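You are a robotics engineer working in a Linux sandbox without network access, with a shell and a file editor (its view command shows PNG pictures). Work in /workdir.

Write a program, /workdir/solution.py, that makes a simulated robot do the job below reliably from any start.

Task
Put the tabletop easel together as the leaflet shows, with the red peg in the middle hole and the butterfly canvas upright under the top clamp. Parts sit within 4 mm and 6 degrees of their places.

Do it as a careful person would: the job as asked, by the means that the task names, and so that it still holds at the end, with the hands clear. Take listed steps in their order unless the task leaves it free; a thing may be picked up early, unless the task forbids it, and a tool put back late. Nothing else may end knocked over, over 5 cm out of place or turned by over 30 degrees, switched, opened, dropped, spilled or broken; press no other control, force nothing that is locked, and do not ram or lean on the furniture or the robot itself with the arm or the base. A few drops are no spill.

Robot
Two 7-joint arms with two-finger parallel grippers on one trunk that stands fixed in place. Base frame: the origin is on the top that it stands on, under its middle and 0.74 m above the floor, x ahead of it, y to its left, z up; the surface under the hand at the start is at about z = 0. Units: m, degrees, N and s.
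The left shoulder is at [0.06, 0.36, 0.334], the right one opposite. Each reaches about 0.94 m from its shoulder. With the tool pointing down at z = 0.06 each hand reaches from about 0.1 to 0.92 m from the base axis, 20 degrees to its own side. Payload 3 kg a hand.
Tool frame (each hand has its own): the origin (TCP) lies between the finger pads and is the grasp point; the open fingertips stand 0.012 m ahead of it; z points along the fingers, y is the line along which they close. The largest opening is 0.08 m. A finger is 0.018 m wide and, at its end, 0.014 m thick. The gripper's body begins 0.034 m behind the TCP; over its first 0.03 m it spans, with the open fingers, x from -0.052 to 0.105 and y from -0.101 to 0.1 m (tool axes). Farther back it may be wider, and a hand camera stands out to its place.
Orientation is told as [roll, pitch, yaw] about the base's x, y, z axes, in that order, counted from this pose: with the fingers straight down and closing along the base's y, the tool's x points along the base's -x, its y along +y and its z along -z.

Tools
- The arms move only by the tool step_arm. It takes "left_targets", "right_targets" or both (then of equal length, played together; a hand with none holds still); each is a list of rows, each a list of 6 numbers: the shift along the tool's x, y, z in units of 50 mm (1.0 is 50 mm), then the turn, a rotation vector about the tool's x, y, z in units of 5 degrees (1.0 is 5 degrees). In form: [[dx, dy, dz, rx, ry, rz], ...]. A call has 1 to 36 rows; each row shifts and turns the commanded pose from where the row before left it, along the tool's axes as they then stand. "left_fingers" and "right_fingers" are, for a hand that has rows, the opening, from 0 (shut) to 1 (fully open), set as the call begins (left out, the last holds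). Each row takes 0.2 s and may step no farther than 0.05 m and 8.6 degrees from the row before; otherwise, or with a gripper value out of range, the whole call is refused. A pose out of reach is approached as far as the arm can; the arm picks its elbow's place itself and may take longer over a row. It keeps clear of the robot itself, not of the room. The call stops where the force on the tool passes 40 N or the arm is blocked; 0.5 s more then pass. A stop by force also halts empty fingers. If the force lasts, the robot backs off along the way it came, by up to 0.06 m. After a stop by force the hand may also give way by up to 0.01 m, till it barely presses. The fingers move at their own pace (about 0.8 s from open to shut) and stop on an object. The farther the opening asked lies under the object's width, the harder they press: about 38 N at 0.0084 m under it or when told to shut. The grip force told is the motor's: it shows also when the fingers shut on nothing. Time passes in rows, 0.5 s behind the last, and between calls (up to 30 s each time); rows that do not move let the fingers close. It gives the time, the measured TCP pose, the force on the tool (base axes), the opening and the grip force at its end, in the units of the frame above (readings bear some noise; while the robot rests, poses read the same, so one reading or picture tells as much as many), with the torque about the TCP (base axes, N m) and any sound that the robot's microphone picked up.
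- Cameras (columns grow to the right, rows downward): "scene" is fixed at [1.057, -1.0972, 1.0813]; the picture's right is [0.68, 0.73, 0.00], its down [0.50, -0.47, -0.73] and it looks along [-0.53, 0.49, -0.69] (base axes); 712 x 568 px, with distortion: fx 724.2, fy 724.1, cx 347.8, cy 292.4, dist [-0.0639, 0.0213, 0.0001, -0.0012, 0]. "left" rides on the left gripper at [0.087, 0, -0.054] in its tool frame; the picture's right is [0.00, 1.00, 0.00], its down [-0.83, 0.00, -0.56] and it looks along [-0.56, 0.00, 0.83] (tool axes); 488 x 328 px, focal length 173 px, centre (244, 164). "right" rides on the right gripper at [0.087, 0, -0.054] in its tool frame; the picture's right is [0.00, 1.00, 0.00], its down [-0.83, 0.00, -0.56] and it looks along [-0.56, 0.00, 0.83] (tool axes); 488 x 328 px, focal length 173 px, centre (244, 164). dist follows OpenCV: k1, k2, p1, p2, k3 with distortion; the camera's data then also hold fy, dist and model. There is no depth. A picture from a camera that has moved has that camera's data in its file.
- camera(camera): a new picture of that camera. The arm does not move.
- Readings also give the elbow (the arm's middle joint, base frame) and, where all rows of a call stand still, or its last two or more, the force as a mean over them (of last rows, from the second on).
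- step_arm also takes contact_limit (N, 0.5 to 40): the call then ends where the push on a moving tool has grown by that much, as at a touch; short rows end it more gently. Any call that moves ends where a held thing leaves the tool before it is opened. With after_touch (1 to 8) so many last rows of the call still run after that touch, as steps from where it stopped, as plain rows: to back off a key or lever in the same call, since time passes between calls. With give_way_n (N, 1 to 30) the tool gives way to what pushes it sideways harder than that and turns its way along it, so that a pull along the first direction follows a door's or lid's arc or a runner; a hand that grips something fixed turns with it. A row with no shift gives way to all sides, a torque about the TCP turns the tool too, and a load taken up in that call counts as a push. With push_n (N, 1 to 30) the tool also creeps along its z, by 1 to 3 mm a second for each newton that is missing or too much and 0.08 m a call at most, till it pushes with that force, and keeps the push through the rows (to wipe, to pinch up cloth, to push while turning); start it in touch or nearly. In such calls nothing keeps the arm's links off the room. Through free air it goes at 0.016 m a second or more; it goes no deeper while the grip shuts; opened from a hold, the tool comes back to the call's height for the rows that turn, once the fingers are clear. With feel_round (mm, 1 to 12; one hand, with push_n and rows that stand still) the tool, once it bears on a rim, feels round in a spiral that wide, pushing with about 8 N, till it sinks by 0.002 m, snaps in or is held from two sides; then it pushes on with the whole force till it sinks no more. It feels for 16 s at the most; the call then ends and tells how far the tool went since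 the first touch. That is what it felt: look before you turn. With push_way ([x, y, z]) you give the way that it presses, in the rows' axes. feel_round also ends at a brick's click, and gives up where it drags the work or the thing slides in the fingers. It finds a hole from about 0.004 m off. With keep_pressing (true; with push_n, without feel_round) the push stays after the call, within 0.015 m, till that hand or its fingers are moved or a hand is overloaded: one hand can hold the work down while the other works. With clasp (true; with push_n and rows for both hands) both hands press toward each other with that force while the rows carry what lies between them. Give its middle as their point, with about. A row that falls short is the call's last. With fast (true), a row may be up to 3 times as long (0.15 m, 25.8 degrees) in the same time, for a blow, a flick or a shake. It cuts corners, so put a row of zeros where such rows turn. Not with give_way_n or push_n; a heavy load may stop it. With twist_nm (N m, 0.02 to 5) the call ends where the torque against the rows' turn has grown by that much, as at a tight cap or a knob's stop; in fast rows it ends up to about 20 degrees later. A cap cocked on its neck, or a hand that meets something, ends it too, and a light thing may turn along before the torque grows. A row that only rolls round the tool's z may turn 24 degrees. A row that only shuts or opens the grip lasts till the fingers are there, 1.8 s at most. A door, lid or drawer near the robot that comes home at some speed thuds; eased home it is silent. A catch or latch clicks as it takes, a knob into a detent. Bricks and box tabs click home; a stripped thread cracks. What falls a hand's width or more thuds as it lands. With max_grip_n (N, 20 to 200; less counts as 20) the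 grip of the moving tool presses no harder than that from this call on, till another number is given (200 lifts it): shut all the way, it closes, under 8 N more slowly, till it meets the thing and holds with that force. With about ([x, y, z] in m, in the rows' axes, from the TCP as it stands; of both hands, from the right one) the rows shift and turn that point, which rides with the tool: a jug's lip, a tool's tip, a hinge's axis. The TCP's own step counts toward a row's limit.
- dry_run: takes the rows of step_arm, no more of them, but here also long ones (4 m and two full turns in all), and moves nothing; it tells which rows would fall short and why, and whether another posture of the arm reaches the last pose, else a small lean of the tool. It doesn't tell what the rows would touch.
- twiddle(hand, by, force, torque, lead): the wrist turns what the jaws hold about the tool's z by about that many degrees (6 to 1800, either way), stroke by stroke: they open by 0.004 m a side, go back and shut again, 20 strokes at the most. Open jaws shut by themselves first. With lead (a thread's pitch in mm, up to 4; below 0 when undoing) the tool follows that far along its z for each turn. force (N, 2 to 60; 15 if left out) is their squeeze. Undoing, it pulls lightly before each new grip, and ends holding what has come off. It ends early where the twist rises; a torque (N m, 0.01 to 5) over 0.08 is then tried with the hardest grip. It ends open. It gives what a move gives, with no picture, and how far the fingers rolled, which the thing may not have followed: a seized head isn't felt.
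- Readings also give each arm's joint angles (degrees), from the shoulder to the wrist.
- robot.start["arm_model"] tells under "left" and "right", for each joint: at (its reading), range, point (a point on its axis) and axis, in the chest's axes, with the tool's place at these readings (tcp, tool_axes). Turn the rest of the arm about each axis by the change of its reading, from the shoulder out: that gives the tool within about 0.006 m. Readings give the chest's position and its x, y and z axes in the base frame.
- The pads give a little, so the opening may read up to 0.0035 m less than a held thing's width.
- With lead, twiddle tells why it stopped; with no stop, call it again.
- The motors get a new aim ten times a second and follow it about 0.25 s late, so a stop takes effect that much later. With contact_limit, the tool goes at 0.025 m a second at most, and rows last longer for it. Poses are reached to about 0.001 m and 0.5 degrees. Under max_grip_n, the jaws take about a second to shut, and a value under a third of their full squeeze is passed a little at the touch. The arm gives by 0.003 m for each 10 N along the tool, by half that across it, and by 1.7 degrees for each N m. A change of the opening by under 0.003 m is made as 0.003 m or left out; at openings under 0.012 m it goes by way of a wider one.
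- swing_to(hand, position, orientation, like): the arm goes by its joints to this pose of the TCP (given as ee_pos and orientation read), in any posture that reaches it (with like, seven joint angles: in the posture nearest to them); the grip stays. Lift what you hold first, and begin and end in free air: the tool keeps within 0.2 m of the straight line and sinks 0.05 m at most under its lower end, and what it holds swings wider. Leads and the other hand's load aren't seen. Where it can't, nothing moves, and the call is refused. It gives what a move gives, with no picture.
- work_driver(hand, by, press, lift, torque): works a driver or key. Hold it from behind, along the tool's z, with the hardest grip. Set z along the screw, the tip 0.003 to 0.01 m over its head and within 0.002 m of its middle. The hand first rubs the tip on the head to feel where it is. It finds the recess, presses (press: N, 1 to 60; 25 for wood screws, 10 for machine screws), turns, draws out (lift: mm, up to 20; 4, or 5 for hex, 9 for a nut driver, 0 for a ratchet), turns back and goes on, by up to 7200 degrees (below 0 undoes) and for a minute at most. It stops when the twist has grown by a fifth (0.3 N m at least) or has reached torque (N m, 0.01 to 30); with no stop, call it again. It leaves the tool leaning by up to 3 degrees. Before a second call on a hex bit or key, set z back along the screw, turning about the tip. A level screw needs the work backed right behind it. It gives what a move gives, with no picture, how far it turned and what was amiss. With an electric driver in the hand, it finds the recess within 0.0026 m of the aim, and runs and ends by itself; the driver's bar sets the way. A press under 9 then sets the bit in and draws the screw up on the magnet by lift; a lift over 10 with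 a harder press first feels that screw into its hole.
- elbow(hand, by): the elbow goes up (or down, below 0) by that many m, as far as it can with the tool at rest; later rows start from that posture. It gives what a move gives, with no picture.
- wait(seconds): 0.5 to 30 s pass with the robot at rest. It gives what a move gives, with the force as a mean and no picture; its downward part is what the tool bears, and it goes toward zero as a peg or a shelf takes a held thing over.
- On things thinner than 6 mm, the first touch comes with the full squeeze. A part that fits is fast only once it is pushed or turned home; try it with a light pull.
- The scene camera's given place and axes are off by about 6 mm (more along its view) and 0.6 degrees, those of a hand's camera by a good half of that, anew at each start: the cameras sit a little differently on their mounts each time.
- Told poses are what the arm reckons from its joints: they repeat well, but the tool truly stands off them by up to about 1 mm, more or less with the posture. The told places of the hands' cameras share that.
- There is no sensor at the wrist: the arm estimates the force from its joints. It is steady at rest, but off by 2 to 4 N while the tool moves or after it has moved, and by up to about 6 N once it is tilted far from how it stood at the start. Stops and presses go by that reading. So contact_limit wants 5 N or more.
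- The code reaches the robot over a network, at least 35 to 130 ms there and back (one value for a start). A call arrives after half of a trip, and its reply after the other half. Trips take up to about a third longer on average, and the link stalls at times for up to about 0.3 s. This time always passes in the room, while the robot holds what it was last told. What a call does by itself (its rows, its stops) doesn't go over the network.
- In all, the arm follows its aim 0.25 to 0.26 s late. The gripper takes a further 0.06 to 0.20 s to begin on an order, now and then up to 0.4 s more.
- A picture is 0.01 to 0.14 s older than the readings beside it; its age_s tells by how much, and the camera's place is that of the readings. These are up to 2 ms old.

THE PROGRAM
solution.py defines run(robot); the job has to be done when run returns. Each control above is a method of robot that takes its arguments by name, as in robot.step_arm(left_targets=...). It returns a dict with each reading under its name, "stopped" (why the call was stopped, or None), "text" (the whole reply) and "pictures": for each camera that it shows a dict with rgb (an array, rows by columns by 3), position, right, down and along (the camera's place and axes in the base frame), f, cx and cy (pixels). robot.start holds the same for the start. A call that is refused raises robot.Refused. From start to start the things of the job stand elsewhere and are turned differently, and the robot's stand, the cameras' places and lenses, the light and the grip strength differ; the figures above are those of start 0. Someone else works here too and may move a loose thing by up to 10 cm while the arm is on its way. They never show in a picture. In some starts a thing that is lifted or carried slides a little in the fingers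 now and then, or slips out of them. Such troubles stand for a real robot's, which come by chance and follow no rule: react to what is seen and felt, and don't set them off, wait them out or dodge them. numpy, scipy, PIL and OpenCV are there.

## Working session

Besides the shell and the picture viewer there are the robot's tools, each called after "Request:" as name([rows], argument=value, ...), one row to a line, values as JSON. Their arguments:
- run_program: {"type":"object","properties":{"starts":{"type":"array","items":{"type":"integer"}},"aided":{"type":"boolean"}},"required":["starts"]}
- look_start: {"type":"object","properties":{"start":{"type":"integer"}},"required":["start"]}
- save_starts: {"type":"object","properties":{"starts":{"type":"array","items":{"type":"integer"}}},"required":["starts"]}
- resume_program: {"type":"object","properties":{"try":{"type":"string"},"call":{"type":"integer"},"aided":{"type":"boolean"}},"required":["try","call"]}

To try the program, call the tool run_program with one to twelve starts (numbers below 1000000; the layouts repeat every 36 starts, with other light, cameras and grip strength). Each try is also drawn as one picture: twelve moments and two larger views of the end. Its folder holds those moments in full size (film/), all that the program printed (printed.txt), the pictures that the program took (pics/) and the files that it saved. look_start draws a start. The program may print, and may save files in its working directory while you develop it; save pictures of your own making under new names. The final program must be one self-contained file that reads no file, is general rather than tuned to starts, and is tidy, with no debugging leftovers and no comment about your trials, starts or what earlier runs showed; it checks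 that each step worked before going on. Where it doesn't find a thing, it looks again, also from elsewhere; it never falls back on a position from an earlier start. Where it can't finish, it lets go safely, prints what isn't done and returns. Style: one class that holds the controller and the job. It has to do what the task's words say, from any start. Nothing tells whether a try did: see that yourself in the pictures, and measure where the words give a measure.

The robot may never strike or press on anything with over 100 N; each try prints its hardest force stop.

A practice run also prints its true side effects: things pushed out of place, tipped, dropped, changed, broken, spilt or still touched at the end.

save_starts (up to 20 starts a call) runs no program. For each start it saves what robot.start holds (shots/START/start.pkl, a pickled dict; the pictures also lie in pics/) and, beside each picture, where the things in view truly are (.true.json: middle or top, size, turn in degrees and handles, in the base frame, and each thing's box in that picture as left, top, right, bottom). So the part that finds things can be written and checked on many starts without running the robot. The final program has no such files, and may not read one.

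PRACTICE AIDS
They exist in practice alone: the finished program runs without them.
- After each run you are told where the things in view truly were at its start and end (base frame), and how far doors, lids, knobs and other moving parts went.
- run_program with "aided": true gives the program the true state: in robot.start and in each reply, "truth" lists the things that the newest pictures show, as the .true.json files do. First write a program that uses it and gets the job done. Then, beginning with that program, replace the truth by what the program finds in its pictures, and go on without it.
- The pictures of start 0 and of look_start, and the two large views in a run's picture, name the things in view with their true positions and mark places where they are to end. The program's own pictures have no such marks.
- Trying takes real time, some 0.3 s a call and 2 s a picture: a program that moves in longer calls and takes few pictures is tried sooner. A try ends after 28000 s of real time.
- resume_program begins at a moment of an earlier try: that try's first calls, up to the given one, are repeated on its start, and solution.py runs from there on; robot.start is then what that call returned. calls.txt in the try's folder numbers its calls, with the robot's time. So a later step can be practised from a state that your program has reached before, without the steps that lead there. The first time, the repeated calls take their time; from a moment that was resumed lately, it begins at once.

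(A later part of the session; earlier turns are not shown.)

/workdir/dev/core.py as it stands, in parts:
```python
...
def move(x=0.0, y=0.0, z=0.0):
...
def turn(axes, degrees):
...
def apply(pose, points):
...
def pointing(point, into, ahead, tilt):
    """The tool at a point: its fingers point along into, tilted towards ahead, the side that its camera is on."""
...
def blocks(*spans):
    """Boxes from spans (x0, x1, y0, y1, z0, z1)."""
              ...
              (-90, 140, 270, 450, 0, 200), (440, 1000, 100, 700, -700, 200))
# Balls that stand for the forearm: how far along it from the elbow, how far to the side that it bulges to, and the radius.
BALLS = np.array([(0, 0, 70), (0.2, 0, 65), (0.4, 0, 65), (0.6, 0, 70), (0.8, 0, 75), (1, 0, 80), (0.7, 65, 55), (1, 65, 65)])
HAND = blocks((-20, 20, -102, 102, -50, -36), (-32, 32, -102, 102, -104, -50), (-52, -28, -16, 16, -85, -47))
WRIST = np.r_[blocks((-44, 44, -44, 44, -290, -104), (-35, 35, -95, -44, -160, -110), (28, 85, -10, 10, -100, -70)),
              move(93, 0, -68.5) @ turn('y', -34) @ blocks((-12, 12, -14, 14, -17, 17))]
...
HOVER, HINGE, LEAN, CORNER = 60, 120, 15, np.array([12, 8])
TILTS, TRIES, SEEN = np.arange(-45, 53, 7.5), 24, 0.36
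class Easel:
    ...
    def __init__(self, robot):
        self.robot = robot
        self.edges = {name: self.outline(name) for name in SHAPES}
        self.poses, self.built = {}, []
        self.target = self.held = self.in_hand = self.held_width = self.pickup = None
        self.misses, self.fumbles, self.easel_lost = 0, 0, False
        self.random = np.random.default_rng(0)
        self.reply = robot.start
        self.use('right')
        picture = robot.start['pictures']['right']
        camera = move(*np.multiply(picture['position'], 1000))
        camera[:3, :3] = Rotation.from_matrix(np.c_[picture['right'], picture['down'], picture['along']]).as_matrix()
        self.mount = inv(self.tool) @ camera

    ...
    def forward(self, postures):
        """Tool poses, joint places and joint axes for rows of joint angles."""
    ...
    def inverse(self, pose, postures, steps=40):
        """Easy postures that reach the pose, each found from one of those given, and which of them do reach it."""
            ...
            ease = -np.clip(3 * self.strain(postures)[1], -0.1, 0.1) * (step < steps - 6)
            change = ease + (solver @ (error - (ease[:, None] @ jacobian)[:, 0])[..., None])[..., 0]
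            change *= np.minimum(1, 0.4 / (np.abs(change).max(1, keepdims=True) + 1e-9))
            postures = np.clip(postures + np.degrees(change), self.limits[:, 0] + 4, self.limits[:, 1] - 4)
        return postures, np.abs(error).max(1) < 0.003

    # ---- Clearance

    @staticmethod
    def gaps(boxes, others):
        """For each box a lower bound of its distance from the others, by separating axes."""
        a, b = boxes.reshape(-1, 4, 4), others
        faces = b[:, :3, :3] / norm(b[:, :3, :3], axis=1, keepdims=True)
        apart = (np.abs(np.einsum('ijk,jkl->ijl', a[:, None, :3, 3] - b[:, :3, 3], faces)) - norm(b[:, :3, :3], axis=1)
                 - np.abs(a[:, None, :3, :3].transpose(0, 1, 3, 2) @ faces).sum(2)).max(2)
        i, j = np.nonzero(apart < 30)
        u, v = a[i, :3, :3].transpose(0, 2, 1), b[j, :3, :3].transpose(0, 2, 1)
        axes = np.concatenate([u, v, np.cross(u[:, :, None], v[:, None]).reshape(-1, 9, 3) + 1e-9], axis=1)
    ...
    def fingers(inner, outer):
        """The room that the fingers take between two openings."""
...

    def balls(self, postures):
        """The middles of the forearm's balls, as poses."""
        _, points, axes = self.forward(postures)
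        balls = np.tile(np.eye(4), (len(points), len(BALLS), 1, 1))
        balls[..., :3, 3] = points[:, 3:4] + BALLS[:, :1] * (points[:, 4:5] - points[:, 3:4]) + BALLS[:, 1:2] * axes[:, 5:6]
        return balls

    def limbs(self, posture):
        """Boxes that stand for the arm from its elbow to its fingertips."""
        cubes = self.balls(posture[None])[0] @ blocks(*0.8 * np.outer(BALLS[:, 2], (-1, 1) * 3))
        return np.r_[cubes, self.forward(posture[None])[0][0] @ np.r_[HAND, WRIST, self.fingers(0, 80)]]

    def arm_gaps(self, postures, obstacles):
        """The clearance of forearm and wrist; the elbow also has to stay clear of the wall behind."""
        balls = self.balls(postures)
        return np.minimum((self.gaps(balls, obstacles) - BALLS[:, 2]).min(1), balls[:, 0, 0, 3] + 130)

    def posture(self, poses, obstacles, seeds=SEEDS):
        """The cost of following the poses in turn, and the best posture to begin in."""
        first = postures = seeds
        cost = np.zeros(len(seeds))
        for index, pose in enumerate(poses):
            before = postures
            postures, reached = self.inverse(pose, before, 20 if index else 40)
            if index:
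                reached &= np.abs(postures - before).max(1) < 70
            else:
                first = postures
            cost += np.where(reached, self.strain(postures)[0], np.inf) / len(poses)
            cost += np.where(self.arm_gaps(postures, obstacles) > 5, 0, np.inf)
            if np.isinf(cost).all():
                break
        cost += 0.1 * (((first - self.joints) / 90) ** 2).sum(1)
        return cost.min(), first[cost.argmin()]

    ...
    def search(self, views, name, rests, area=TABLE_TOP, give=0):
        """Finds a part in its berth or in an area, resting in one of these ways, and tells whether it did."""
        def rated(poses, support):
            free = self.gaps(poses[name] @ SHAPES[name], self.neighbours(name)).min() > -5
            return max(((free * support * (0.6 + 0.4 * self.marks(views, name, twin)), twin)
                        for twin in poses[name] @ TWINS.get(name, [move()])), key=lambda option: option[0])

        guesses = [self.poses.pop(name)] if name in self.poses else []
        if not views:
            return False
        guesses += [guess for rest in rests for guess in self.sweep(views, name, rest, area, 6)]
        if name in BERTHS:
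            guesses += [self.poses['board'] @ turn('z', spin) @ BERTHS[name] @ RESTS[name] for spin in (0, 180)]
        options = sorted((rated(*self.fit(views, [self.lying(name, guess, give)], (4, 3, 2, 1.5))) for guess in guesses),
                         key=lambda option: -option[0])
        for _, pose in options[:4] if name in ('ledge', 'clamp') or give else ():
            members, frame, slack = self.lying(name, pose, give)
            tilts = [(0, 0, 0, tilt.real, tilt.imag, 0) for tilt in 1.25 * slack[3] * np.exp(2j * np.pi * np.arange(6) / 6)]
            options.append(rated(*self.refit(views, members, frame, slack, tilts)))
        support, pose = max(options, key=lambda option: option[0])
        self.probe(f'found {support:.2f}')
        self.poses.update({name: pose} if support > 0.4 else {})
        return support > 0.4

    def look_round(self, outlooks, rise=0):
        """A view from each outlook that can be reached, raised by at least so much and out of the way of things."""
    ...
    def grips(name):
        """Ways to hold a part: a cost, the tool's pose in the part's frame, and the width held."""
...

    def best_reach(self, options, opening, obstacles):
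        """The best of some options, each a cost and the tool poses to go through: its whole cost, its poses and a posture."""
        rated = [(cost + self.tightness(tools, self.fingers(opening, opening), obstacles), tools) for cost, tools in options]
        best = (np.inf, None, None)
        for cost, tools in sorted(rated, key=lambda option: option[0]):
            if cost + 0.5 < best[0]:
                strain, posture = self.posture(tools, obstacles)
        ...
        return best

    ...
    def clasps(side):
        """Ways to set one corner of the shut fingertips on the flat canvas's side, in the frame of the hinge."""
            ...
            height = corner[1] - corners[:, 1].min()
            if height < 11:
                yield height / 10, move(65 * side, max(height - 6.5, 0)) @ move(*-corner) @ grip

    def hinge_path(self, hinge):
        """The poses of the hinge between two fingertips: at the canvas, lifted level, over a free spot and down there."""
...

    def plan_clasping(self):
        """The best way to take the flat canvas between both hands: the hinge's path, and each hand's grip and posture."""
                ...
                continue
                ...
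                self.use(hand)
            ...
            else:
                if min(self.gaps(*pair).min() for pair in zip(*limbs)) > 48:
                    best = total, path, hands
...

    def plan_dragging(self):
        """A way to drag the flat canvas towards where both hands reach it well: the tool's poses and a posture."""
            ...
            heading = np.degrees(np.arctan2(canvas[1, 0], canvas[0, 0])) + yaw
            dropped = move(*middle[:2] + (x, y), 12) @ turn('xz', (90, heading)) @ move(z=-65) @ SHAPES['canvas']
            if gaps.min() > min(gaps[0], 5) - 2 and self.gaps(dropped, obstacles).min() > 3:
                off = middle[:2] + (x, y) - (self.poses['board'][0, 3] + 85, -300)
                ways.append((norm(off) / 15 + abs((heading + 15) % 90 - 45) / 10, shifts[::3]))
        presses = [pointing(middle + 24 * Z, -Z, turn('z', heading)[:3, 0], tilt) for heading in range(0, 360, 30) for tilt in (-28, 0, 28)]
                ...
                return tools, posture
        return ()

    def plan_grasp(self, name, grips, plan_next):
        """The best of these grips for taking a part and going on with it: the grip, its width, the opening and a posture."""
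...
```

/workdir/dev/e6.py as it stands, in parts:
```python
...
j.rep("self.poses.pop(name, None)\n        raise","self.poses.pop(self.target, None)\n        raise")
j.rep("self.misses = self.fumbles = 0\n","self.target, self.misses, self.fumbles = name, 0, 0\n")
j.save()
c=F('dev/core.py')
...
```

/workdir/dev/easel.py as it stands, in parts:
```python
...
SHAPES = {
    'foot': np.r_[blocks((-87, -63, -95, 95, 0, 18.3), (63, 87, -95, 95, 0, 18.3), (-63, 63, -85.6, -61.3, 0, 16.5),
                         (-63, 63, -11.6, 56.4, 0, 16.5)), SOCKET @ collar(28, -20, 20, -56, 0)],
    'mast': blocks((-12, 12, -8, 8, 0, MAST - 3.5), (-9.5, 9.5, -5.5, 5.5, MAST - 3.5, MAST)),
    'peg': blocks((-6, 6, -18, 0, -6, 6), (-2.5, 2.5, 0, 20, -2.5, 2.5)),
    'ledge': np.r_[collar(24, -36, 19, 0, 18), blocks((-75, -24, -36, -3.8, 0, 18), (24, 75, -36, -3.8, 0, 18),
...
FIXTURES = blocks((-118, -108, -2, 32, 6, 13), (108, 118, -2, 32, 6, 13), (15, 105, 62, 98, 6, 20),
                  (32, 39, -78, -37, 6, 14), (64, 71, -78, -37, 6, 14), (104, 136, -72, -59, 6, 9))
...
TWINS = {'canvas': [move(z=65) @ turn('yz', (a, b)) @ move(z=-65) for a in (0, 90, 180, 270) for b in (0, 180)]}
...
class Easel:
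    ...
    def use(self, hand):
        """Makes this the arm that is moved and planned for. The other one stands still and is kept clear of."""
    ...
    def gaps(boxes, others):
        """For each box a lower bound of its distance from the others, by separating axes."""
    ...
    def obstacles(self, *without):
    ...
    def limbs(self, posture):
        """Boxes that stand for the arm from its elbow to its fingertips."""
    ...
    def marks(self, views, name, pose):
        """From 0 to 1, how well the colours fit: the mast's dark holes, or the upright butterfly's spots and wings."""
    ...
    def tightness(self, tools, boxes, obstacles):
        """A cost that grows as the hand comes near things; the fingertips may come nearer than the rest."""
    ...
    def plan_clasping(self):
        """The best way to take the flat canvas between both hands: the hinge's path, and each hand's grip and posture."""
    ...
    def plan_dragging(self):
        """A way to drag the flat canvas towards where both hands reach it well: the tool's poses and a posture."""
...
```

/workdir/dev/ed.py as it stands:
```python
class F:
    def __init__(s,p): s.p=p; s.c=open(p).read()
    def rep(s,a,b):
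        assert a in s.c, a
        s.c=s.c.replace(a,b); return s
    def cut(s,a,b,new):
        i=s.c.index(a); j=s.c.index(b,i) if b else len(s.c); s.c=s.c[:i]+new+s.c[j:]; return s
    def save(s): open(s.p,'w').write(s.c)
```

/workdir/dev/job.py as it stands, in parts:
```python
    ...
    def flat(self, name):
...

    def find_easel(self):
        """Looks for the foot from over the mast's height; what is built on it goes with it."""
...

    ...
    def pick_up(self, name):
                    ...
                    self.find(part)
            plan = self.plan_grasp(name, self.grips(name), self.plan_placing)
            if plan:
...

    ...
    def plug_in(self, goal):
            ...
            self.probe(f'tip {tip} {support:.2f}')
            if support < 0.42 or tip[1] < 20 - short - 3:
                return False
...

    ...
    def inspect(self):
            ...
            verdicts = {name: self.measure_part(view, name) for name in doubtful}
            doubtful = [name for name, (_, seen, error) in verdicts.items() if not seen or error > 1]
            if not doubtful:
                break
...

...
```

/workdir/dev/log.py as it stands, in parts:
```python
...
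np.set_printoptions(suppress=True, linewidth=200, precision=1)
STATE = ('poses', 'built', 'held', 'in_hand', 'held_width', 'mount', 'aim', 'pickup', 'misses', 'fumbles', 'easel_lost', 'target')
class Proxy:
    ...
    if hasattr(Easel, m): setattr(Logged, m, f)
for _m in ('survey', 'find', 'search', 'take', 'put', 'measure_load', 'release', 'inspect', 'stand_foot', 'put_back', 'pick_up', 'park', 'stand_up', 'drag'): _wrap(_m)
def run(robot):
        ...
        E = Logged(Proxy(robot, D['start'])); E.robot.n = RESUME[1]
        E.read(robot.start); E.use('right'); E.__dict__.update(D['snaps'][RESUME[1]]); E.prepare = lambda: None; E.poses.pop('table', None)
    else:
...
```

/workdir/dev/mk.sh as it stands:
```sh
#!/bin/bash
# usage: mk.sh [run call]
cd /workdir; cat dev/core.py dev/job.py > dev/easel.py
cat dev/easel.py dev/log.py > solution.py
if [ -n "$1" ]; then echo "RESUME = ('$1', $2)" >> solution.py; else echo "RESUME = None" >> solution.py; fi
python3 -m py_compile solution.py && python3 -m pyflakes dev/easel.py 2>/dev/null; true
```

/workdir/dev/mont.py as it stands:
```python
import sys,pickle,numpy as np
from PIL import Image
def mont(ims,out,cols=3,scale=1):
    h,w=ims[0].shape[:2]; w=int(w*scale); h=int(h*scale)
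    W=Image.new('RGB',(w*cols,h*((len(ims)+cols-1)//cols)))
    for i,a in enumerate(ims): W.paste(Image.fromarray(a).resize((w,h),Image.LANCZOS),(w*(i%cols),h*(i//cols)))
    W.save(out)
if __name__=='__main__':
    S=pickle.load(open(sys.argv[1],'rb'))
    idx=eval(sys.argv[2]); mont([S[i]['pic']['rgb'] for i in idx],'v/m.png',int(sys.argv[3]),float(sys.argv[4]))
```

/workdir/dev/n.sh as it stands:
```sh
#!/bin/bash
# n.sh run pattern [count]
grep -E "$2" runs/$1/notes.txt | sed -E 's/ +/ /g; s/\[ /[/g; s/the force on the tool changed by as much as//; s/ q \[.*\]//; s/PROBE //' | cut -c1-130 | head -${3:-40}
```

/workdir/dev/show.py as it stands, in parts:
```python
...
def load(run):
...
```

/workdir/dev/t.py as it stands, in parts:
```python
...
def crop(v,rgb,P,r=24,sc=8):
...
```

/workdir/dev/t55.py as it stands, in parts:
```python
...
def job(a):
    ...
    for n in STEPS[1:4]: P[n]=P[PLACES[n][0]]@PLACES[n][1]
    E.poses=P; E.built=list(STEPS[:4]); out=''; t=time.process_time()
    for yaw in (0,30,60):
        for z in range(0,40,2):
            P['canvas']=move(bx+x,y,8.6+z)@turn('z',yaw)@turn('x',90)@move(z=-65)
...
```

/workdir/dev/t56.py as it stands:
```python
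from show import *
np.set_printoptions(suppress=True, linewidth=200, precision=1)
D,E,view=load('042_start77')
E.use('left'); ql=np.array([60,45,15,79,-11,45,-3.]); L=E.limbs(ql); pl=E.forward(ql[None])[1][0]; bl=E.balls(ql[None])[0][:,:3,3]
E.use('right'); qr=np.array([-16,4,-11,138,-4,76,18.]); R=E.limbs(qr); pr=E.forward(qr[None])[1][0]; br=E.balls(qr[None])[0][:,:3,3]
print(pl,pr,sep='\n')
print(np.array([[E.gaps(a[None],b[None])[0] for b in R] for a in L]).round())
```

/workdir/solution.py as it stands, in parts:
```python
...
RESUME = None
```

```bash
cd /workdir && cat > dev/t57.py <<'E'
from show import *
D,E,view=load('042_start77')
for ql,qr in (([39,31,12,124,4,17,-40],[15,12,9,156,84,11,-126]),([63.9, 65.3, 11.7, 67.7, -12.9, 35.0, -2.6],[-18.0, 27.1, -9.5, 135.3, -2.4, 54.4, 16.8])):
    E.use('left'); L=E.limbs(np.array(ql,float)); E.use('right'); R=E.limbs(np.array(qr,float))
    M=np.array([[E.gaps(a[None],b[None])[0] for b in R] for a in L]); print(M[:15,:15].round())
E
OMP_NUM_THREADS=1 python3 dev/t57.py
```

```text
[[399. 387. 372. 353. 334. 315. 326. 296. 369. 357. 337. 345. 354. 417. 542.]
 [362. 351. 336. 316. 297. 278. 290. 259. 332. 320. 300. 308. 317. 380. 485.]
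 [321. 310. 295. 276. 256. 237. 249. 218. 289. 277. 257. 265. 274. 337. 421.]
 [276. 265. 250. 231. 212. 193. 204. 173. 239. 227. 207. 215. 224. 287. 350.]
 [232. 220. 205. 186. 167. 148. 159. 128. 189. 177. 157. 165. 174. 237. 280.]
 [252. 184. 161. 141. 122. 103. 114.  84. 139. 127. 107. 115. 124. 187. 209.]
 [313. 302. 287. 267. 248. 229. 241. 210. 290. 278. 258. 266. 275. 338. 369.]
 [273. 233. 217. 198. 179. 160. 171. 141. 213. 201. 181. 189. 198. 261. 260.]
 [452. 385. 313. 237. 162.  86. 227. 112.  73.  61.  41.  70.  76. 121. 120.]
 [397. 329. 258. 182. 106.  35. 172.  57.  70.  58.  38.  46.  55. 118. 124.]
 [413. 345. 274. 198. 122.  47. 188.  73.  92.  80.  60.  68.  77. 140. 140.]
 [213. 145.  97.  77.  58.  39.  50.  30. 112. 100.  80.  88.  97. 160. 184.]
 [341. 274. 202. 127.  64.  45. 117.  36.  98.  86.  66.  74. 117. 146. 177.]
 [414. 346. 275. 199. 125. 106. 189.  86. 167. 155. 135. 143. 152. 215. 192.]
 [437. 369. 298. 222. 167. 148. 212. 129. 196. 184. 164. 172. 181. 244. 220.]]
[[392. 418. 441. 459. 477. 495. 423. 448. 569. 557. 617. 545. 554. 504. 394.]
 [331. 357. 379. 397. 415. 433. 361. 386. 504. 492. 552. 480. 489. 439. 344.]
 [265. 291. 313. 331. 349. 367. 295. 320. 431. 419. 479. 407. 416. 366. 290.]
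 [195. 221. 243. 261. 279. 297. 225. 250. 352. 340. 400. 328. 337. 287. 230.]
 [226. 162. 173. 191. 210. 228. 155. 181. 273. 261. 321. 249. 258. 208. 169.]
 [261. 197. 129. 122. 140. 158.  86. 111. 194. 182. 242. 170. 179. 129. 109.]
 [223. 214. 236. 254. 272. 291. 218. 244. 309. 297. 357. 285. 294. 244. 178.]
 [274. 210. 142. 148. 166. 184. 112. 137. 187. 175. 235. 163. 172. 122.  85.]
 [452. 388. 320. 249. 177. 105. 221. 111.  78.  66. 126.  77.  83.  43.  96.]
 [397. 333. 265. 193. 121.  54. 166.  56.  81.  69. 129.  57.  66. 102.  84.]
 [411. 347. 280. 208. 136.  64. 180.  78. 106.  94. 154.  82.  91.  48.  57.]
 [213. 150.  82.  79.  47.  65.  48.  53. 137. 125. 185. 113. 122.  72.  54.]
 [342. 278. 210. 138.  74. 103. 111. 142. 186. 174. 234. 162. 171. 121. 120.]
 [415. 351. 284. 212. 140. 132. 184.  98. 170. 158. 218. 146. 155. 105. 123.]
 [440. 377. 309. 237. 165. 173. 209. 126. 188. 176. 236. 164. 173. 123. 152.]]
```

```bash
cd /workdir && ls runs/043_start77 runs/043_start77/film runs/043_start77/pics | tail -30; python3 -c "
from PIL import Image
im=Image.open('runs/043_start77/film.png').crop((230,600,570,940)).resize((1020,1020),Image.LANCZOS); im.save('v/m.png')"
```

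```text
runs/043_start77:
calls.txt
film
film.png
printed.txt
solution.py

runs/043_start77/film:
00_299s.png
01_316s.png
02_316s.png
03_332s.png
04_355s.png
05_355s.png
06_381s.png
07_381s.png
08_406s.png
09_427s.png
10_427s.png
11_434s.pngls: cannot access 'runs/043_start77/pics': No such file or directory
```

View /workdir/v/m.png

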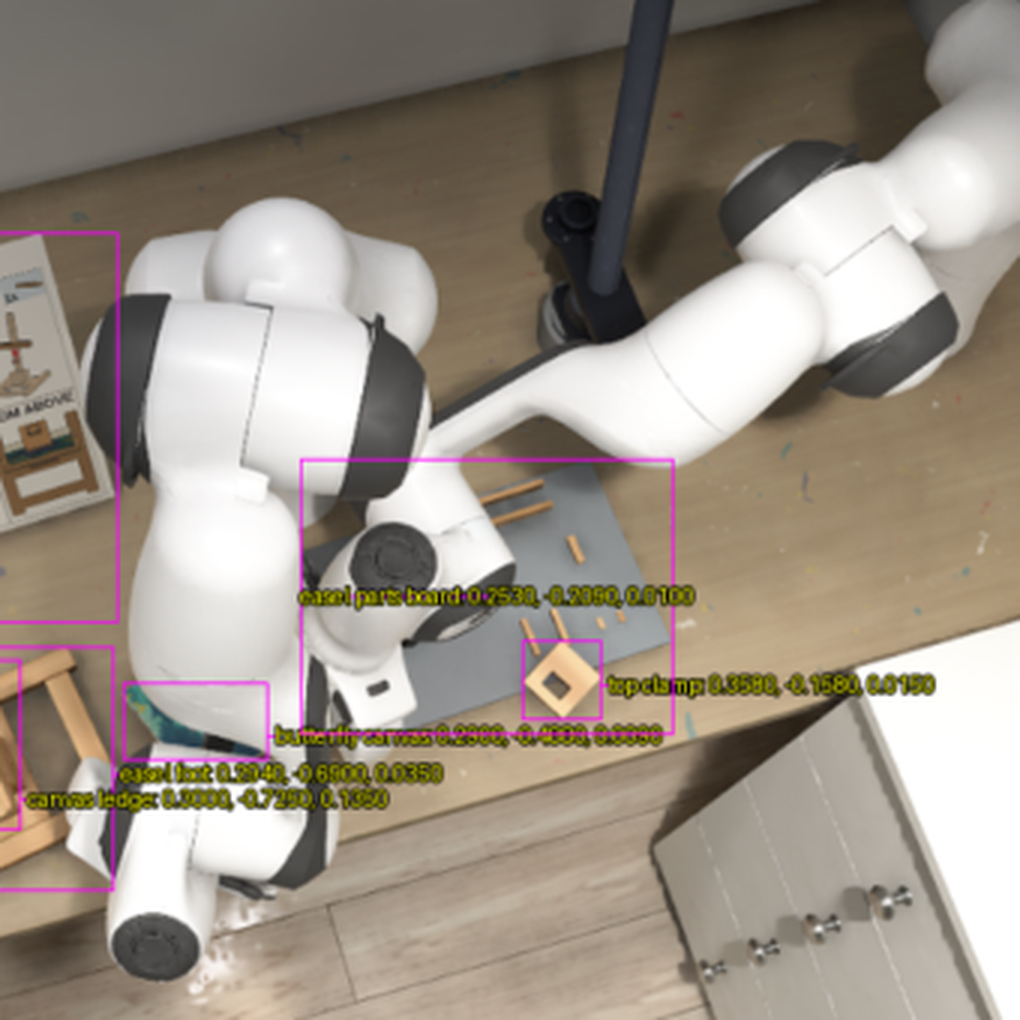

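```bash
cd /workdir && python3 - <<'E'
import sys; sys.path.insert(0,'dev')
from ed import F
f=F('dev/core.py')
f.cut("# Balls that stand for the forearm","HAND = ","""# Balls that stand for an arm: a place along its joints, a joint and a step aside along its axis, and the radius.
BALLS = np.array([(1, 1, -75, 55), (1, 1, 75, 55), (1.5, 1, 0, 60), (2, 3, 0, 60), (3, 3, -55, 58), (3, 3, 55, 58), (3.2, 5, 0, 65),
                  (3.4, 5, 0, 65), (3.6, 5, 0, 65), (3.8, 5, 0, 65), (4, 5, 0, 70), (3.75, 5, 70, 42), (4, 5, 75, 52)])
""")
f.cut('    def balls(self, postures):','    def posture(','''    def balls(self, postures):
        """The middles of the arm's balls, as poses. The left arm is the mirror image of the right."""
        _, points, axes = self.forward(postures)
        shares, aside = np.maximum(1 - np.abs(BALLS[:, :1] - np.arange(7)), 0), BALLS[:, 2:3] * (1 if self.hand == 'right' else -1)
        balls = np.tile(np.eye(4), (len(points), len(BALLS), 1, 1))
        balls[..., :3, 3] = shares @ points + aside * axes[:, BALLS[:, 1].astype(int)]
        return balls

    def limbs(self, posture):
        """Boxes that stand for the arm from its shoulder to its fingertips."""
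        cubes = self.balls(posture[None])[0] @ blocks(*np.outer(BALLS[:, 3], (-1, 1) * 3))
        return np.r_[cubes, self.forward(posture[None])[0][0] @ np.r_[HAND, WRIST, self.fingers(0, 80)]]

    def arm_gaps(self, postures, obstacles):
        """The arm's clearance from the obstacles and from the wall behind it."""
        balls = self.balls(postures)
        return (np.minimum(self.gaps(balls, obstacles), balls[..., 0, 3] + 215) - BALLS[:, 3]).min(1)

''')
f.rep("for pair in zip(*limbs)) > 48:","for pair in zip(*limbs)) > 20:")
f.save()
E
dev/mk.sh; OMP_NUM_THREADS=1 python3 dev/t56.py | tail -26 | cut -c1-90 | head -20;  sed -i 's/print(M\[:15,:15\].round())/print(M.min(), np.unravel_index(M.argmin(),M.shape))/' dev/t57.py;  OMP_NUM_THREADS=1 python3 dev/t57.py; time OMP_NUM_THREADS=1 python3 dev/t55.py 41
```

```text
[[720. 575. 646. 649. 737. 639. 709. 737. 765. 793. 816. 745. 765. 677. 665. 725. 653. 662
 [645. 500. 571. 574. 662. 564. 634. 662. 690. 718. 741. 670. 690. 702. 690. 750. 678. 687
 [580. 436. 506. 509. 598. 500. 570. 598. 626. 654. 677. 606. 626. 654. 642. 702. 630. 639
 [484. 339. 410. 413. 501. 403. 473. 501. 529. 557. 580. 509. 529. 627. 615. 675. 603. 612
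 [444. 300. 370. 373. 461. 363. 433. 461. 489. 517. 540. 469. 490. 534. 522. 582. 510. 519
 [408. 264. 334. 337. 426. 328. 398. 426. 454. 482. 505. 434. 454. 579. 567. 627. 555. 564
 [348. 204. 274. 277. 366. 268. 338. 365. 393. 421. 444. 374. 394. 475. 463. 523. 451. 460
 [277. 133. 203. 206. 295. 197. 267. 295. 323. 350. 373. 303. 323. 405. 393. 453. 381. 390
 [206.  62. 132. 135. 224. 126. 196. 224. 252. 280. 302. 232. 252. 335. 323. 383. 311. 320
 [135.  58.  63. 133. 153. 129. 125. 153. 181. 209. 232. 161. 181. 265. 253. 313. 241. 250
 [114.  73.  78. 156. 153. 151.  95.  77. 105. 133. 156.  85. 105. 187. 175. 235. 163. 172
 [160.  16.  86. 148. 177. 143. 149. 177. 205. 233. 256. 185. 206. 351. 339. 399. 327. 336
 [ 60.  18.  23. 172. 169. 168. 111.  77. 105. 133. 156.  85. 143. 248. 236. 296. 224. 233
 [105.  64. 197. 354. 351. 350. 293. 243. 193. 142.  87. 174. 101.  80.  68. 128.  68.  74
 [101.  60. 141. 299. 296. 294. 238. 188. 137.  87.  59. 119.  46.  83.  71. 131.  59.  68
 [197. 156. 161. 314. 311. 310. 253. 203. 152. 102.  54. 134.  72. 107.  95. 155.  83.  92
 [151. 109. 114. 115. 112. 111.  54.  31.  48.  47.  70.  38.  47. 140. 128. 188. 116. 125
 [106.  65.  86. 244. 241. 239. 183. 132.  82.  47.  87.  77. 136. 187. 175. 235. 163. 172
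 [182. 141. 159. 317. 314. 313. 256. 206. 155. 114. 137. 137.  93. 171. 159. 219. 147. 156
 [174. 133. 184. 341. 339. 337. 281. 230. 180. 155. 178. 161. 128. 189. 177. 237. 165. 174
25.856646373770914 (np.int64(16), np.int64(12))
3.715637349860401 (np.int64(11), np.int64(1))
41 [ 252.3 -209.3] (-140, -70, 0, 70, 140)
60 xxx ... ... ... xxx
-100 xxx .O. O.. OO. OO.
-250 xxx xxx OO. OOO OO.
-400 xxx xxx O.. OO. OO.
-460 xxx xxx O.. .O. O..
-510 xxx x.. ... ... .O.
-560 .xx ... ... ... ...
1.285301160047619
real	1m13.952s
user	2m13.932s
sys	0m2.965s
```

```bash
cd /workdir && cat > dev/t58.py <<'E'
from show import *
import glob
for run in sorted(glob.glob('runs/026_*')+glob.glob('runs/030_*')+glob.glob('runs/034_*')):
    run=run[5:]
    D,E,view=load(run)
    ids=[i for i,x in enumerate(D['L']) if x['stage']=='survey']
    views=[view(i) for i in ids]; E.mount=D['mount']
    pose=D['L'][ids[-1]+1]['before'].get('canvas')
    if pose is None: print(run,'none'); continue
    s=[E.marks(views,'canvas',t) for t in pose@TWINS['canvas']]
    out=f'{run} {np.round(np.array(s)*6).astype(int)}'
    ids=[i for i,x in enumerate(D['L']) if x['stage']=='inspect']
    if ids:
        views=[view(i) for i in ids[:1]]; pose=D['L'][ids[0]]['after']['canvas']
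        out+=f" {np.round(6*np.array([E.marks(views,'canvas',t) for t in pose@TWINS['canvas']])).astype(int)}"
    print(out)
E
OMP_NUM_THREADS=1 python3 dev/t58.py
```

```text
026_start60 [6 2 2 2 0 2 2 2]
026_start61 [6 2 2 2 0 2 2 2] [6 2 2 2 0 2 2 2]
026_start62 [6 2 2 2 0 2 2 2] [6 2 2 2 0 2 2 2]
026_start63 [6 2 2 2 0 2 2 2] [5 2 2 2 0 2 1 2]
026_start64 [5 2 2 2 0 2 2 2] [6 2 2 2 0 2 2 2]
026_start65 [6 2 2 2 0 2 2 2] [6 2 2 2 0 2 2 2]
026_start66 [6 2 1 2 0 2 2 2] [5 2 2 2 0 2 2 2]
026_start67 [5 2 2 2 0 2 2 2] [5 2 2 2 0 2 2 2]
026_start68 [6 2 2 2 0 2 2 2] [5 2 2 2 0 2 1 2]
026_start69 [6 2 2 2 0 2 3 2] [5 2 2 2 0 2 2 2]
026_start70 [6 2 2 2 0 2 2 2]
026_start71 [6 2 2 2 0 2 2 2] [5 2 2 2 0 2 2 2]
030_start60 [6 2 2 2 0 2 2 2] [5 2 2 2 0 2 2 2]
030_start72 [6 2 2 2 0 2 2 2] [6 2 2 2 0 2 2 2]
030_start73 [5 2 2 2 0 2 2 2] [5 2 2 2 0 2 1 2]
030_start74 [5 2 1 2 0 2 2 2] [5 2 2 2 0 2 2 2]
030_start75 [5 2 2 2 0 2 2 2] [5 2 2 2 0 2 1 2]
030_start76 [6 2 1 2 0 2 2 2]
030_start77 [6 2 2 2 0 2 2 2]
030_start78 [6 2 2 2 0 2 2 2]
034_start76 [5 2 2 2 0 2 2 2] [6 2 2 2 0 2 2 2]
034_start77 [6 2 2 2 0 2 2 2]
034_start78 [6 2 2 2 0 2 2 2]
034_start79 [6 2 2 2 0 2 2 2] [5 2 2 2 0 2 1 2]
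034_start80 [6 2 2 2 0 2 2 2] [6 2 2 2 0 2 2 2]
034_start81 [5 2 2 2 0 2 2 2] [6 2 2 2 0 2 2 2]
034_start82 [6 2 2 2 0 2 2 2] [6 2 2 2 0 2 2 2]
034_start83 [5 2 2 2 0 2 2 2] [5 2 2 2 0 2 2 2]
```

```bash
cd /workdir && python3 - <<'E'
import sys; sys.path.insert(0,'dev')
from ed import F
f=F('dev/core.py')
f.rep("abs((heading + 15) % 90 - 45)","abs((heading + 25) % 90 - 45)")
f.rep("self.misses, self.fumbles, self.easel_lost = 0, 0, False","self.misses = self.fumbles = 0\n        self.easel_lost = self.butterfly_seen = False")
f.rep("""        self.poses.update({name: pose} if support > 0.4 else {})
""","""        self.poses.update({name: pose} if support > 0.4 else {})
        if name == 'canvas':
            self.butterfly_seen = self.marks(views, name, pose) > 0.6
""")
f.save()
f=F('dev/job.py')
f.rep("""    def find_easel(self):""",'''    def see_butterfly(self):
        """Tells whether it is known which way up the butterfly is. If need be, it looks at both faces of the canvas."""
        for heading, side in itertools.product((-90, 90, 0), (-1, 1)):
            if self.butterfly_seen or self.flat('canvas'):
                break
            views = self.look_round([(apply(self.poses['canvas'], (0, 110 * side, 65)) + 180 * Z, heading, 15)])
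            self.poses['canvas'] = max(self.poses['canvas'] @ TWINS['canvas'], key=lambda twin: self.marks(views, 'canvas', twin))
            self.butterfly_seen = self.marks(views, 'canvas', self.poses['canvas']) > 0.6
        return self.butterfly_seen

    def find_easel(self):''')
f.rep("plan = self.plan_grasp(name, self.grips(name), self.plan_placing)","plan = (name != 'canvas' or self.see_butterfly()) and self.plan_grasp(name, self.grips(name), self.plan_placing)")
f.rep("""            doubtful = [name for name, (_, seen, error) in verdicts.items() if not seen or error > 1]
""","""            doubtful = [name for name, (pose, seen, error) in verdicts.items()
                        if not seen or error > 1 or (name == 'canvas' and self.marks([view], name, pose) < 0.6)]
""")
f.rep("if support < 0.42 or tip[1]","if support < SEEN or tip[1]")
f.save()
F('dev/log.py').rep("'easel_lost', 'target')","'easel_lost', 'target', 'butterfly_seen')").rep("E.prepare = lambda: None;","E.prepare = lambda: None; E.butterfly_seen = D['snaps'][RESUME[1]].get('butterfly_seen', True);").rep("'stand_up', 'drag')","'stand_up', 'drag', 'see_butterfly')").save()
E
dev/mk.sh 042_start77 196 ; grep BEGIN runs/042_start77/notes.txt | head
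```

```text
[146 pick_up canvas] BEGIN
[146 find canvas] BEGIN
[184 find canvas] BEGIN
[218 pick_up canvas] BEGIN
[218 find canvas] BEGIN
[238 put canvas] BEGIN
[249 pick_up clamp] BEGIN
[262 put clamp] BEGIN
[275 inspect] BEGIN
```

```bash
cd /workdir && dev/mk.sh 042_start77 218
```

```text
(no output)
```

Request:
resume_program(try="042_start77", call=218, aided=true)

```text
start 77: the program ran to its end; ended at 587 s after 66 calls; force stops 0; side effects: none; picture: runs/044_start77/film.png
truly, at the start (base frame, m): easel foot middle [0.241, -0.554, 0.035], turned -130.0 degrees; easel mast middle [0.238, -0.21, 0.021], turned -177.0 degrees; ledge peg middle [0.301, -0.087, 0.015], turned 93.0 degrees; canvas ledge middle [0.326, -0.309, 0.019], turned -74.0 degrees; butterfly canvas middle [0.17, -0.153, 0.071], turned 93.0 degrees; top clamp middle [0.358, -0.158, 0.015], turned -149.0 degrees; easel parts board middle [0.253, -0.209, 0.01], turned 93.0 degrees
truly, at the end (base frame, m): easel foot middle [0.294, -0.69, 0.035], turned -170.0 degrees; easel mast middle [0.303, -0.741, 0.169], turned -170.0 degrees; ledge peg middle [0.3, -0.721, 0.114], turned -154.0 degrees; canvas ledge middle [0.301, -0.724, 0.135], turned -170.0 degrees; butterfly canvas middle [0.303, -0.732, 0.205], turned -170.0 degrees; top clamp middle [0.306, -0.755, 0.272], turned -170.0 degrees
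An outlook is left out: a pose is out of reach.
An outlook is left out: a pose is out of reach.
The easel is put together.
built 6 cpu 27
```

```bash
cd /workdir && dev/n.sh 044_start77 'BEGIN|TROUBLE|clasp|found|STOP|SOUND|grip|misplace' 80; dev/mk.sh 034_start78 373
```

```text
[218 pick_up canvas] BEGIN
[218 find canvas] BEGIN
[224 search] found 0.63
[229 search] found 0.63
[231 pick_up canvas] grip plan_placing [-47. 0. 113. 168. 0. 65.] 17 39 [-34. 4. -5. 142. 23. 79. -163.] 0
[244 put canvas] BEGIN
[252 put canvas] STOP row 13 :  was asked; the commanded pose now [0.9, -1.6, 1.0] w 16.7 34.3 at [350. -734. 253.] t 529.6
[252 put canvas] slide err [-0. -0.1 0.1 0.3 0.1 -0.1] F [0.9, -1.6, 1.0] w 16.7 STOPPED
[255 release canvas] misplacement canvas 0.46 0.85
[255 pick_up clamp] BEGIN
[255 pick_up clamp] grip plan_placing [0. 4. 17. 109. -109. 31.] 52 74 [6. 13. 10. 149. 52. 53. 34.] 2
[265 put clamp] BEGIN
[275 put clamp] STOP row 6 :  was asked; the commanded pose now l [4.2, -0.9, 1.2] w 51.7 34.0 at [308. -769. 281.] t 576.8
[275 put clamp] slide err [0.2 -0.1 0.1 0.3 0.2 -0.1] F [4.2, -0.9, 1.2] w 51.7 STOPPED
[278 release clamp] misplacement clamp 0.16 0.79
[278 inspect] BEGIN
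[284 inspect] misplacement mast 0.04 0.67
[284 inspect] misplacement peg 0.08 0.65
[284 inspect] misplacement ledge 0.42 0.68
[284 inspect] misplacement canvas 0.45 0.79
[284 inspect] misplacement clamp 0.11 0.75
```

Request:
resume_program(try="034_start78", call=373, aided=true)

```text
start 78: the program ran to its end; ended at 1909 s after 531 calls; force stops 0; side effects: none; picture: runs/045_start78/film.png
truly, at the start (base frame, m): easel foot middle [0.333, -0.565, 0.035], turned -136.0 degrees; easel mast middle [0.309, -0.209, 0.021], turned 175.0 degrees; ledge peg middle [0.388, -0.095, 0.015], turned 85.0 degrees; canvas ledge middle [0.409, -0.312, 0.019], turned 145.0 degrees; butterfly canvas middle [0.249, -0.144, 0.071], turned 85.0 degrees; top clamp middle [0.408, -0.2, 0.019], turned 86.0 degrees; easel parts board middle [0.324, -0.21, 0.01], turned 85.0 degrees; easel leaflet middle [0.054, -0.682, 0.133], turned 85.0 degrees
truly, at the end (base frame, m): easel foot middle [0.367, -0.7, 0.035], turned -170.0 degrees; easel mast middle [0.376, -0.751, 0.169], turned -170.0 degrees; canvas ledge middle [0.373, -0.734, 0.135], turned -170.0 degrees; butterfly canvas middle [0.35, -0.164, 0.032], turned 81.0 degrees; top clamp middle [0.419, -0.201, 0.017], turned 84.0 degrees; easel parts board middle [0.324, -0.208, 0.01], turned 86.0 degrees
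Setback: the canvas lies where it cannot be gripped.
Setback: the canvas lies where it cannot be gripped.
Setback: the canvas lies where it cannot be gripped.
Setback: the canvas lies where it cannot be gripped.
Setback: the canvas lies where it cannot be gripped.
Setback: the canvas lies where it cannot be gripped.
Setback: the canvas lies where it cannot be gripped.
Setback: the canvas lies where it cannot be gripped.
Setback: the canvas lies where it cannot be gripped.
Setback: the canvas lies where it cannot be gripped.
Setback: the canvas lies where it cannot be gripped.
Setback: the canvas lies where it cannot be gripped.
Setback: the canvas lies where it cannot be gripped.
Setback: the canvas lies where it cannot be gripped.
Setback: the canvas lies where it cannot be gripped.
Setback: the canvas lies where it cannot be gripped.
Setback: the canvas lies where it cannot be gripped.
Setback: the canvas lies where it cannot be gripped.
Setback: the canvas lies where it cannot be gripped.
Setback: the canvas lies where it cannot be gripped.
Setback: the canvas lies where it cannot be gripped.
Setback: the canvas lies where it cannot be gripped.
Setback: the canvas lies where it cannot be gripped.
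Setback: the canvas lies where it cannot be gripped.
Stopped: the canvas would not go into its place. Not in place: canvas, clamp.
built 4 cpu 602
```

```bash
cd /workdir && dev/n.sh 045_start78 'BEGIN|TROUBLE|clasp|found|STOP|SOUND|grip|misplace' 80
```

```text
[373 pick_up canvas] BEGIN
[373 find canvas] BEGIN
[384 search] found 0.44
[395 search] found 0.57
[395 pick_up canvas] grip plan_parking 0
[395 pick_up canvas] grip plan_parking 0
[395 pick_up canvas] TROUBLE the canvas lies where it cannot be gripped
[398 pick_up canvas] BEGIN
[398 find canvas] BEGIN
[406 search] found 0.49
[417 search] found 0.58
[417 pick_up canvas] grip plan_parking 0
[417 pick_up canvas] grip plan_parking 0
[417 pick_up canvas] TROUBLE the canvas lies where it cannot be gripped
[420 pick_up canvas] BEGIN
[420 find canvas] BEGIN
[428 search] found 0.49
[439 search] found 0.56
[439 pick_up canvas] grip plan_parking 0
[439 pick_up canvas] grip plan_parking 0
[439 pick_up canvas] TROUBLE the canvas lies where it cannot be gripped
[442 pick_up canvas] BEGIN
[442 find canvas] BEGIN
[450 search] found 0.52
[461 search] found 0.56
[461 pick_up canvas] grip plan_parking 0
[461 pick_up canvas] grip plan_parking 0
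[461 pick_up canvas] TROUBLE the canvas lies where it cannot be gripped
[464 pick_up canvas] BEGIN
[464 find canvas] BEGIN
[472 search] found 0.49
[483 search] found 0.57
[483 pick_up canvas] grip plan_parking 0
[483 pick_up canvas] grip plan_parking 0
[483 pick_up canvas] TROUBLE the canvas lies where it cannot be gripped
[486 pick_up canvas] BEGIN
[486 find canvas] BEGIN
[494 search] found 0.52
[505 search] found 0.57
[505 pick_up canvas] grip plan_parking 0
[505 pick_up canvas] grip plan_parking 0
[505 pick_up canvas] TROUBLE the canvas lies where it cannot be gripped
[508 pick_up canvas] BEGIN
[508 find canvas] BEGIN
[516 search] found 0.53
[527 search] found 0.59
[527 pick_up canvas] grip plan_parking 0
[527 pick_up canvas] grip plan_parking 0
[527 pick_up canvas] TROUBLE the canvas lies where it cannot be gripped
[530 pick_up canvas] BEGIN
[530 find canvas] BEGIN
[538 search] found 0.51
[549 search] found 0.55
[549 pick_up canvas] grip plan_parking 0
[549 pick_up canvas] grip plan_parking 0
[549 pick_up canvas] TROUBLE the canvas lies where it cannot be gripped
[552 pick_up canvas] BEGIN
[552 find canvas] BEGIN
[560 search] found 0.50
[571 search] found 0.61
[571 pick_up canvas] grip plan_parking 0
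[571 pick_up canvas] grip plan_parking 0
[571 pick_up canvas] TROUBLE the canvas lies where it cannot be gripped
[574 pick_up canvas] BEGIN
[574 find canvas] BEGIN
[582 search] found 0.51
[593 search] found 0.55
[593 pick_up canvas] grip plan_parking 0
[593 pick_up canvas] grip plan_parking 0
[593 pick_up canvas] TROUBLE the canvas lies where it cannot be gripped
[596 pick_up canvas] BEGIN
[596 find canvas] BEGIN
[604 search] found 0.51
[615 search] found 0.59
[615 pick_up canvas] grip plan_parking 0
[615 pick_up canvas] grip plan_parking 0
[615 pick_up canvas] TROUBLE the canvas lies where it cannot be gripped
[618 pick_up canvas] BEGIN
[618 find canvas] BEGIN
[626 search] found 0.48
```

```bash
cd /workdir && cat > dev/t59.py <<'E'
from show import *
D,E,view=load('045_start78')
i=[k for k,x in enumerate(D['L']) if x['stage']=='start'][0]
v=view(i); E.reply=D['L'][i]['read']; E.use('right')
P=E.poses; print(P.keys()); c=P['canvas']; print(c.round(2), apply(c,(0,0,65)))
print(E.flat('canvas'))
obs=E.obstacles('canvas')
print({n:E.gaps(c@SHAPES['canvas'],P[n]@SHAPES[n]).min().round(1) for n in P if n!='canvas'}, E.gaps(c@SHAPES['canvas'],P['board']@FIXTURES))
br=E.best_reach
def spy(o,*a):
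    r=br(o,*a); print(E.hand,'reach',r[0], np.round(sorted(cost+E.tightness(t,E.fingers(a[0],a[0]),a[1]) for cost,t in o)[:4],1)); return r
E.best_reach=spy
print(bool(E.plan_clasping())); print(bool(E.plan_dragging()))
E
OMP_NUM_THREADS=1 python3 dev/t59.py; OMP_NUM_THREADS=1 python3 dev/show.py 045_start78 "[2,3,4,5]" 2 1.3
```

```text
dict_keys(['board', 'foot', 'leaflet', 'mast', 'clamp', 'peg', 'ledge', 'canvas'])
[[  -1.    -0.2    0.2  339.9]
 [   0.2   -0.     1.  -229.1]
 [  -0.2    1.     0.1   28.8]
 [   0.     0.     0.     1. ]] [ 350.3 -165.    31.9]
True
{'board': np.float64(0.1), 'foot': np.float64(352.8), 'leaflet': np.float64(139.6), 'mast': np.float64(450.7), 'clamp': np.float64(-2.3), 'peg': np.float64(432.7), 'ledge': np.float64(422.7)} [-0.4]
left reach 3.2296461984619507 [1.5 2.3 2.3 2.6]
right reach 1.4718493495348746 [0.6 0.6 0.6 0.6]
left reach 1.026122717381535 [0.6 0.6 0.6 0.6]
right reach inf [1.5 2.3 2.3 2.6]
left reach 1.066720850223574 [0.8 0.8 0.8 0.8]
right reach inf [0.9 0.9 1.1 1.3]
left reach 1.0595829144121003 [0.7 0.7 0.7 0.7]
right reach inf [2.1 3.  inf inf]
left reach 2.5690110230783345 [2.1 3.  inf inf]
right reach 2.0524157291436547 [0.7 0.7 0.7 0.7]
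left reach 0.8227613762980374 [0.6 0.6 0.6 0.6]
right reach 4.440976565801913 [0.7 0.7 0.7 0.7]
False
False
```

View /workdir/v/m.png

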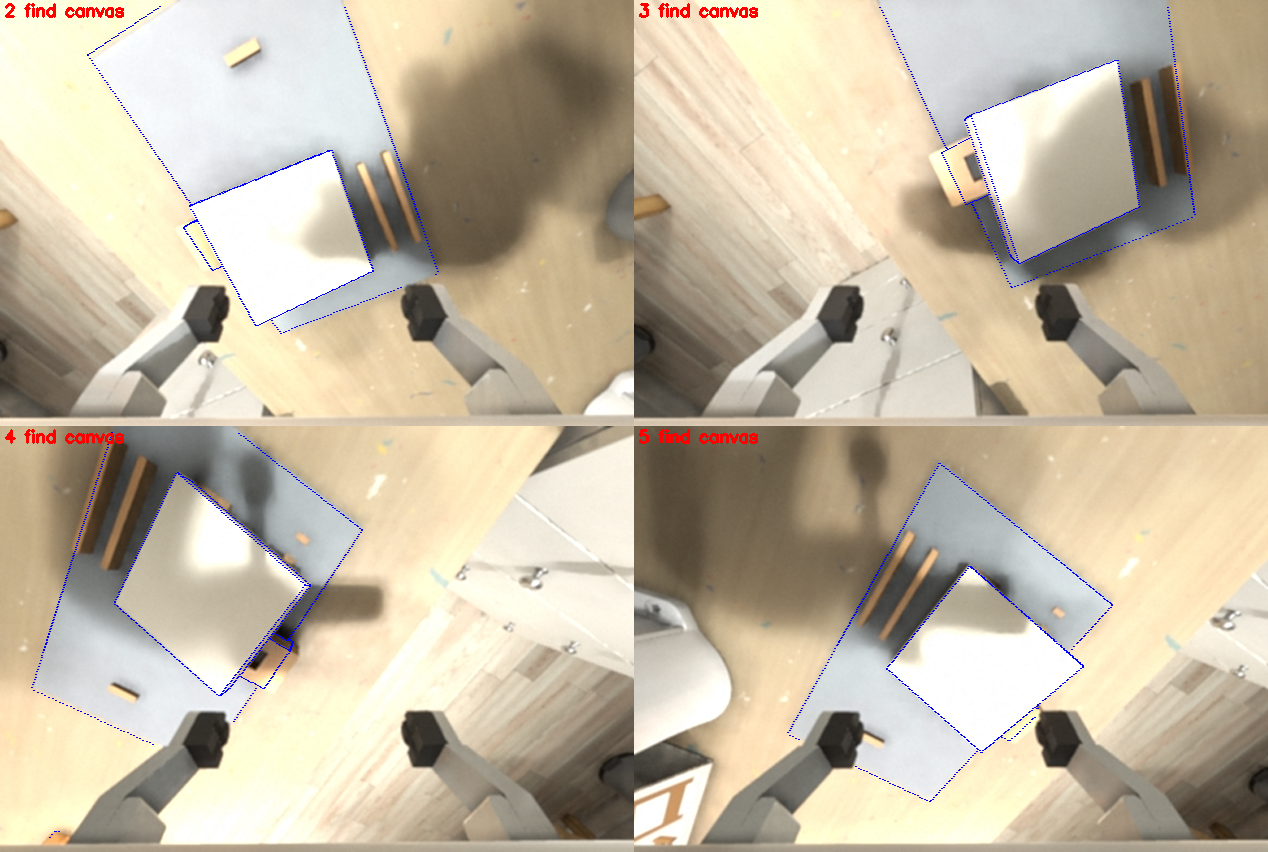

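```bash
cd /workdir && python3 - <<'E'
import sys; sys.path.insert(0,'dev')
from ed import F
f=F('dev/core.py')
f.cut("    def best_reach(","    @staticmethod\n    def clasps",'''    def reaches(self, paths, opening, obstacles):
        """Those paths of the tool that are clear and that the arm can follow: a cost, the path and the posture to begin in."""
        for tools in paths:
            cost = self.tightness(tools, self.fingers(opening, opening), obstacles)
            strain, posture = self.posture(tools, obstacles) if cost < 10 else (np.inf, None)
            if strain < np.inf:
                yield cost + strain, tools, posture

''')
f.rep("""            if height < 11:
                yield height / 10, move(""","""            if height < 11:
                yield move(""")
f.cut("    def plan_clasping(","    def plan_dragging",'''    def clasp_options(self, hand, side, path, obstacles):
        """The ways for one hand to go along the hinge's path: a cost, its side, grip and posture, and its limbs on the way."""
        self.use(hand)
        frames, options = [move(z=HOVER) @ path[0] @ move(x=10 * side), *path], []
        for cost, tools, posture in self.reaches([frames @ grip for grip in self.clasps(side)], 0, obstacles):
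            postures = itertools.accumulate(tools, lambda last, tool: self.inverse(tool, last, 20)[0], initial=posture[None])
            options.append((cost, (side, inv(path[0]) @ tools[1], posture), [self.limbs(posture) for posture, in postures]))
        return options

    def plan_clasping(self):
        """A way to take the flat canvas between both hands: the hinge's path, and each hand's side, grip and posture."""
        obstacles = self.obstacles('canvas')[len(self.other_arm):]
        for twin, side in itertools.product(sorted(TWINS['canvas'], key=lambda twin: self.random.normal(-twin[2, 2], 0.5)), (-1, 1)):
            hinge = self.poses['canvas'] @ twin @ move(z=HINGE)
            if hinge[2, 1] > 0 and side * hinge[1, 0] < 0.3:
                path = self.hinge_path(hinge)
                pairs = itertools.product(self.clasp_options('left', -side, path, obstacles), self.clasp_options('right', side, path, obstacles))
                for left, right in sorted(pairs, key=lambda pair: pair[0][0] + pair[1][0]):
                    if all(self.gaps(*limbs).min() > 20 for limbs in zip(left[2], right[2])):
                        return path, {'left': left[1], 'right': right[1]}
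        return ()

''')
f.cut("            dropped = move(","        return ()\n\n    def plan_grasp",'''            if gaps.min() > min(gaps[0], 5) - 2:
                off = middle[:2] + (x, y) - (self.poses['board'][0, 3] + 85, -300)
                propped = self.gaps(move(*middle[:2] + (x, y), 12) @ turn('xz', (90, heading)) @ move(z=-65) @ SHAPES['canvas'], obstacles).min() < 3
                ways.append((norm(off) / 15 + abs((heading + 25) % 90 - 45) / 10 + 5 * propped, shifts[::3]))
        presses = [pointing(middle + 24 * Z, -Z, turn('z', heading)[:3, 0], tilt) for heading in range(0, 360, 30) for tilt in (-28, 0, 28)]
        for _, shifts in sorted(ways, key=lambda way: way[0])[:24:4]:
            options = list(self.reaches([[move(z=HOVER) @ press, *shifts @ press] for press in presses], 70, obstacles))
            if options:
                return min(options, key=lambda option: option[0])[1:]
''')
f.save()
F('dev/t59.py').cut("br=E.best_reach",None,"""t=time.process_time()
r=E.plan_clasping(); print(r and {h:(x[0],x[2].round()) for h,x in r[1].items()},time.process_time()-t); r=E.plan_dragging(); print(r and (r[0][1][:3,3],r[0][-1][:3,3],r[1]),time.process_time()-t)
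""").save()
E
dev/mk.sh 034_start78 373; OMP_NUM_THREADS=1 python3 dev/t59.py | tail -2; time OMP_NUM_THREADS=1 python3 dev/t55.py 41
```

```text
{'left': (1, array([ 27.,  22.,  23., 129.,  17.,  26., -77.])), 'right': (-1, array([  39.,    2.,  -13.,  156.,  134.,    0., -159.]))} 9.796713800000001
(array([ 350.3, -165. ,   55.9]), array([ 374. , -279.2,   55.9]), array([ 23.2,   4.6,   5.4, 148.3,  15.8,  53.2,  16.2])) 11.719368959
41 [ 252.3 -209.3] (-140, -70, 0, 70, 140)
60 xxx O.. O.. OOO xxx
-100 xxx .O. O.O OOO OOO
-250 xxx xxx OOO OOO OOO
-400 xxx xxx OO. OOO OOO
-460 xxx xxx OO. OO. OO.
-510 xxx x.. ... .O. .OO
-560 .xx ... ... ... ...
2.9599262572285707
real	2m39.827s
user	5m6.053s
sys	0m6.581s
```

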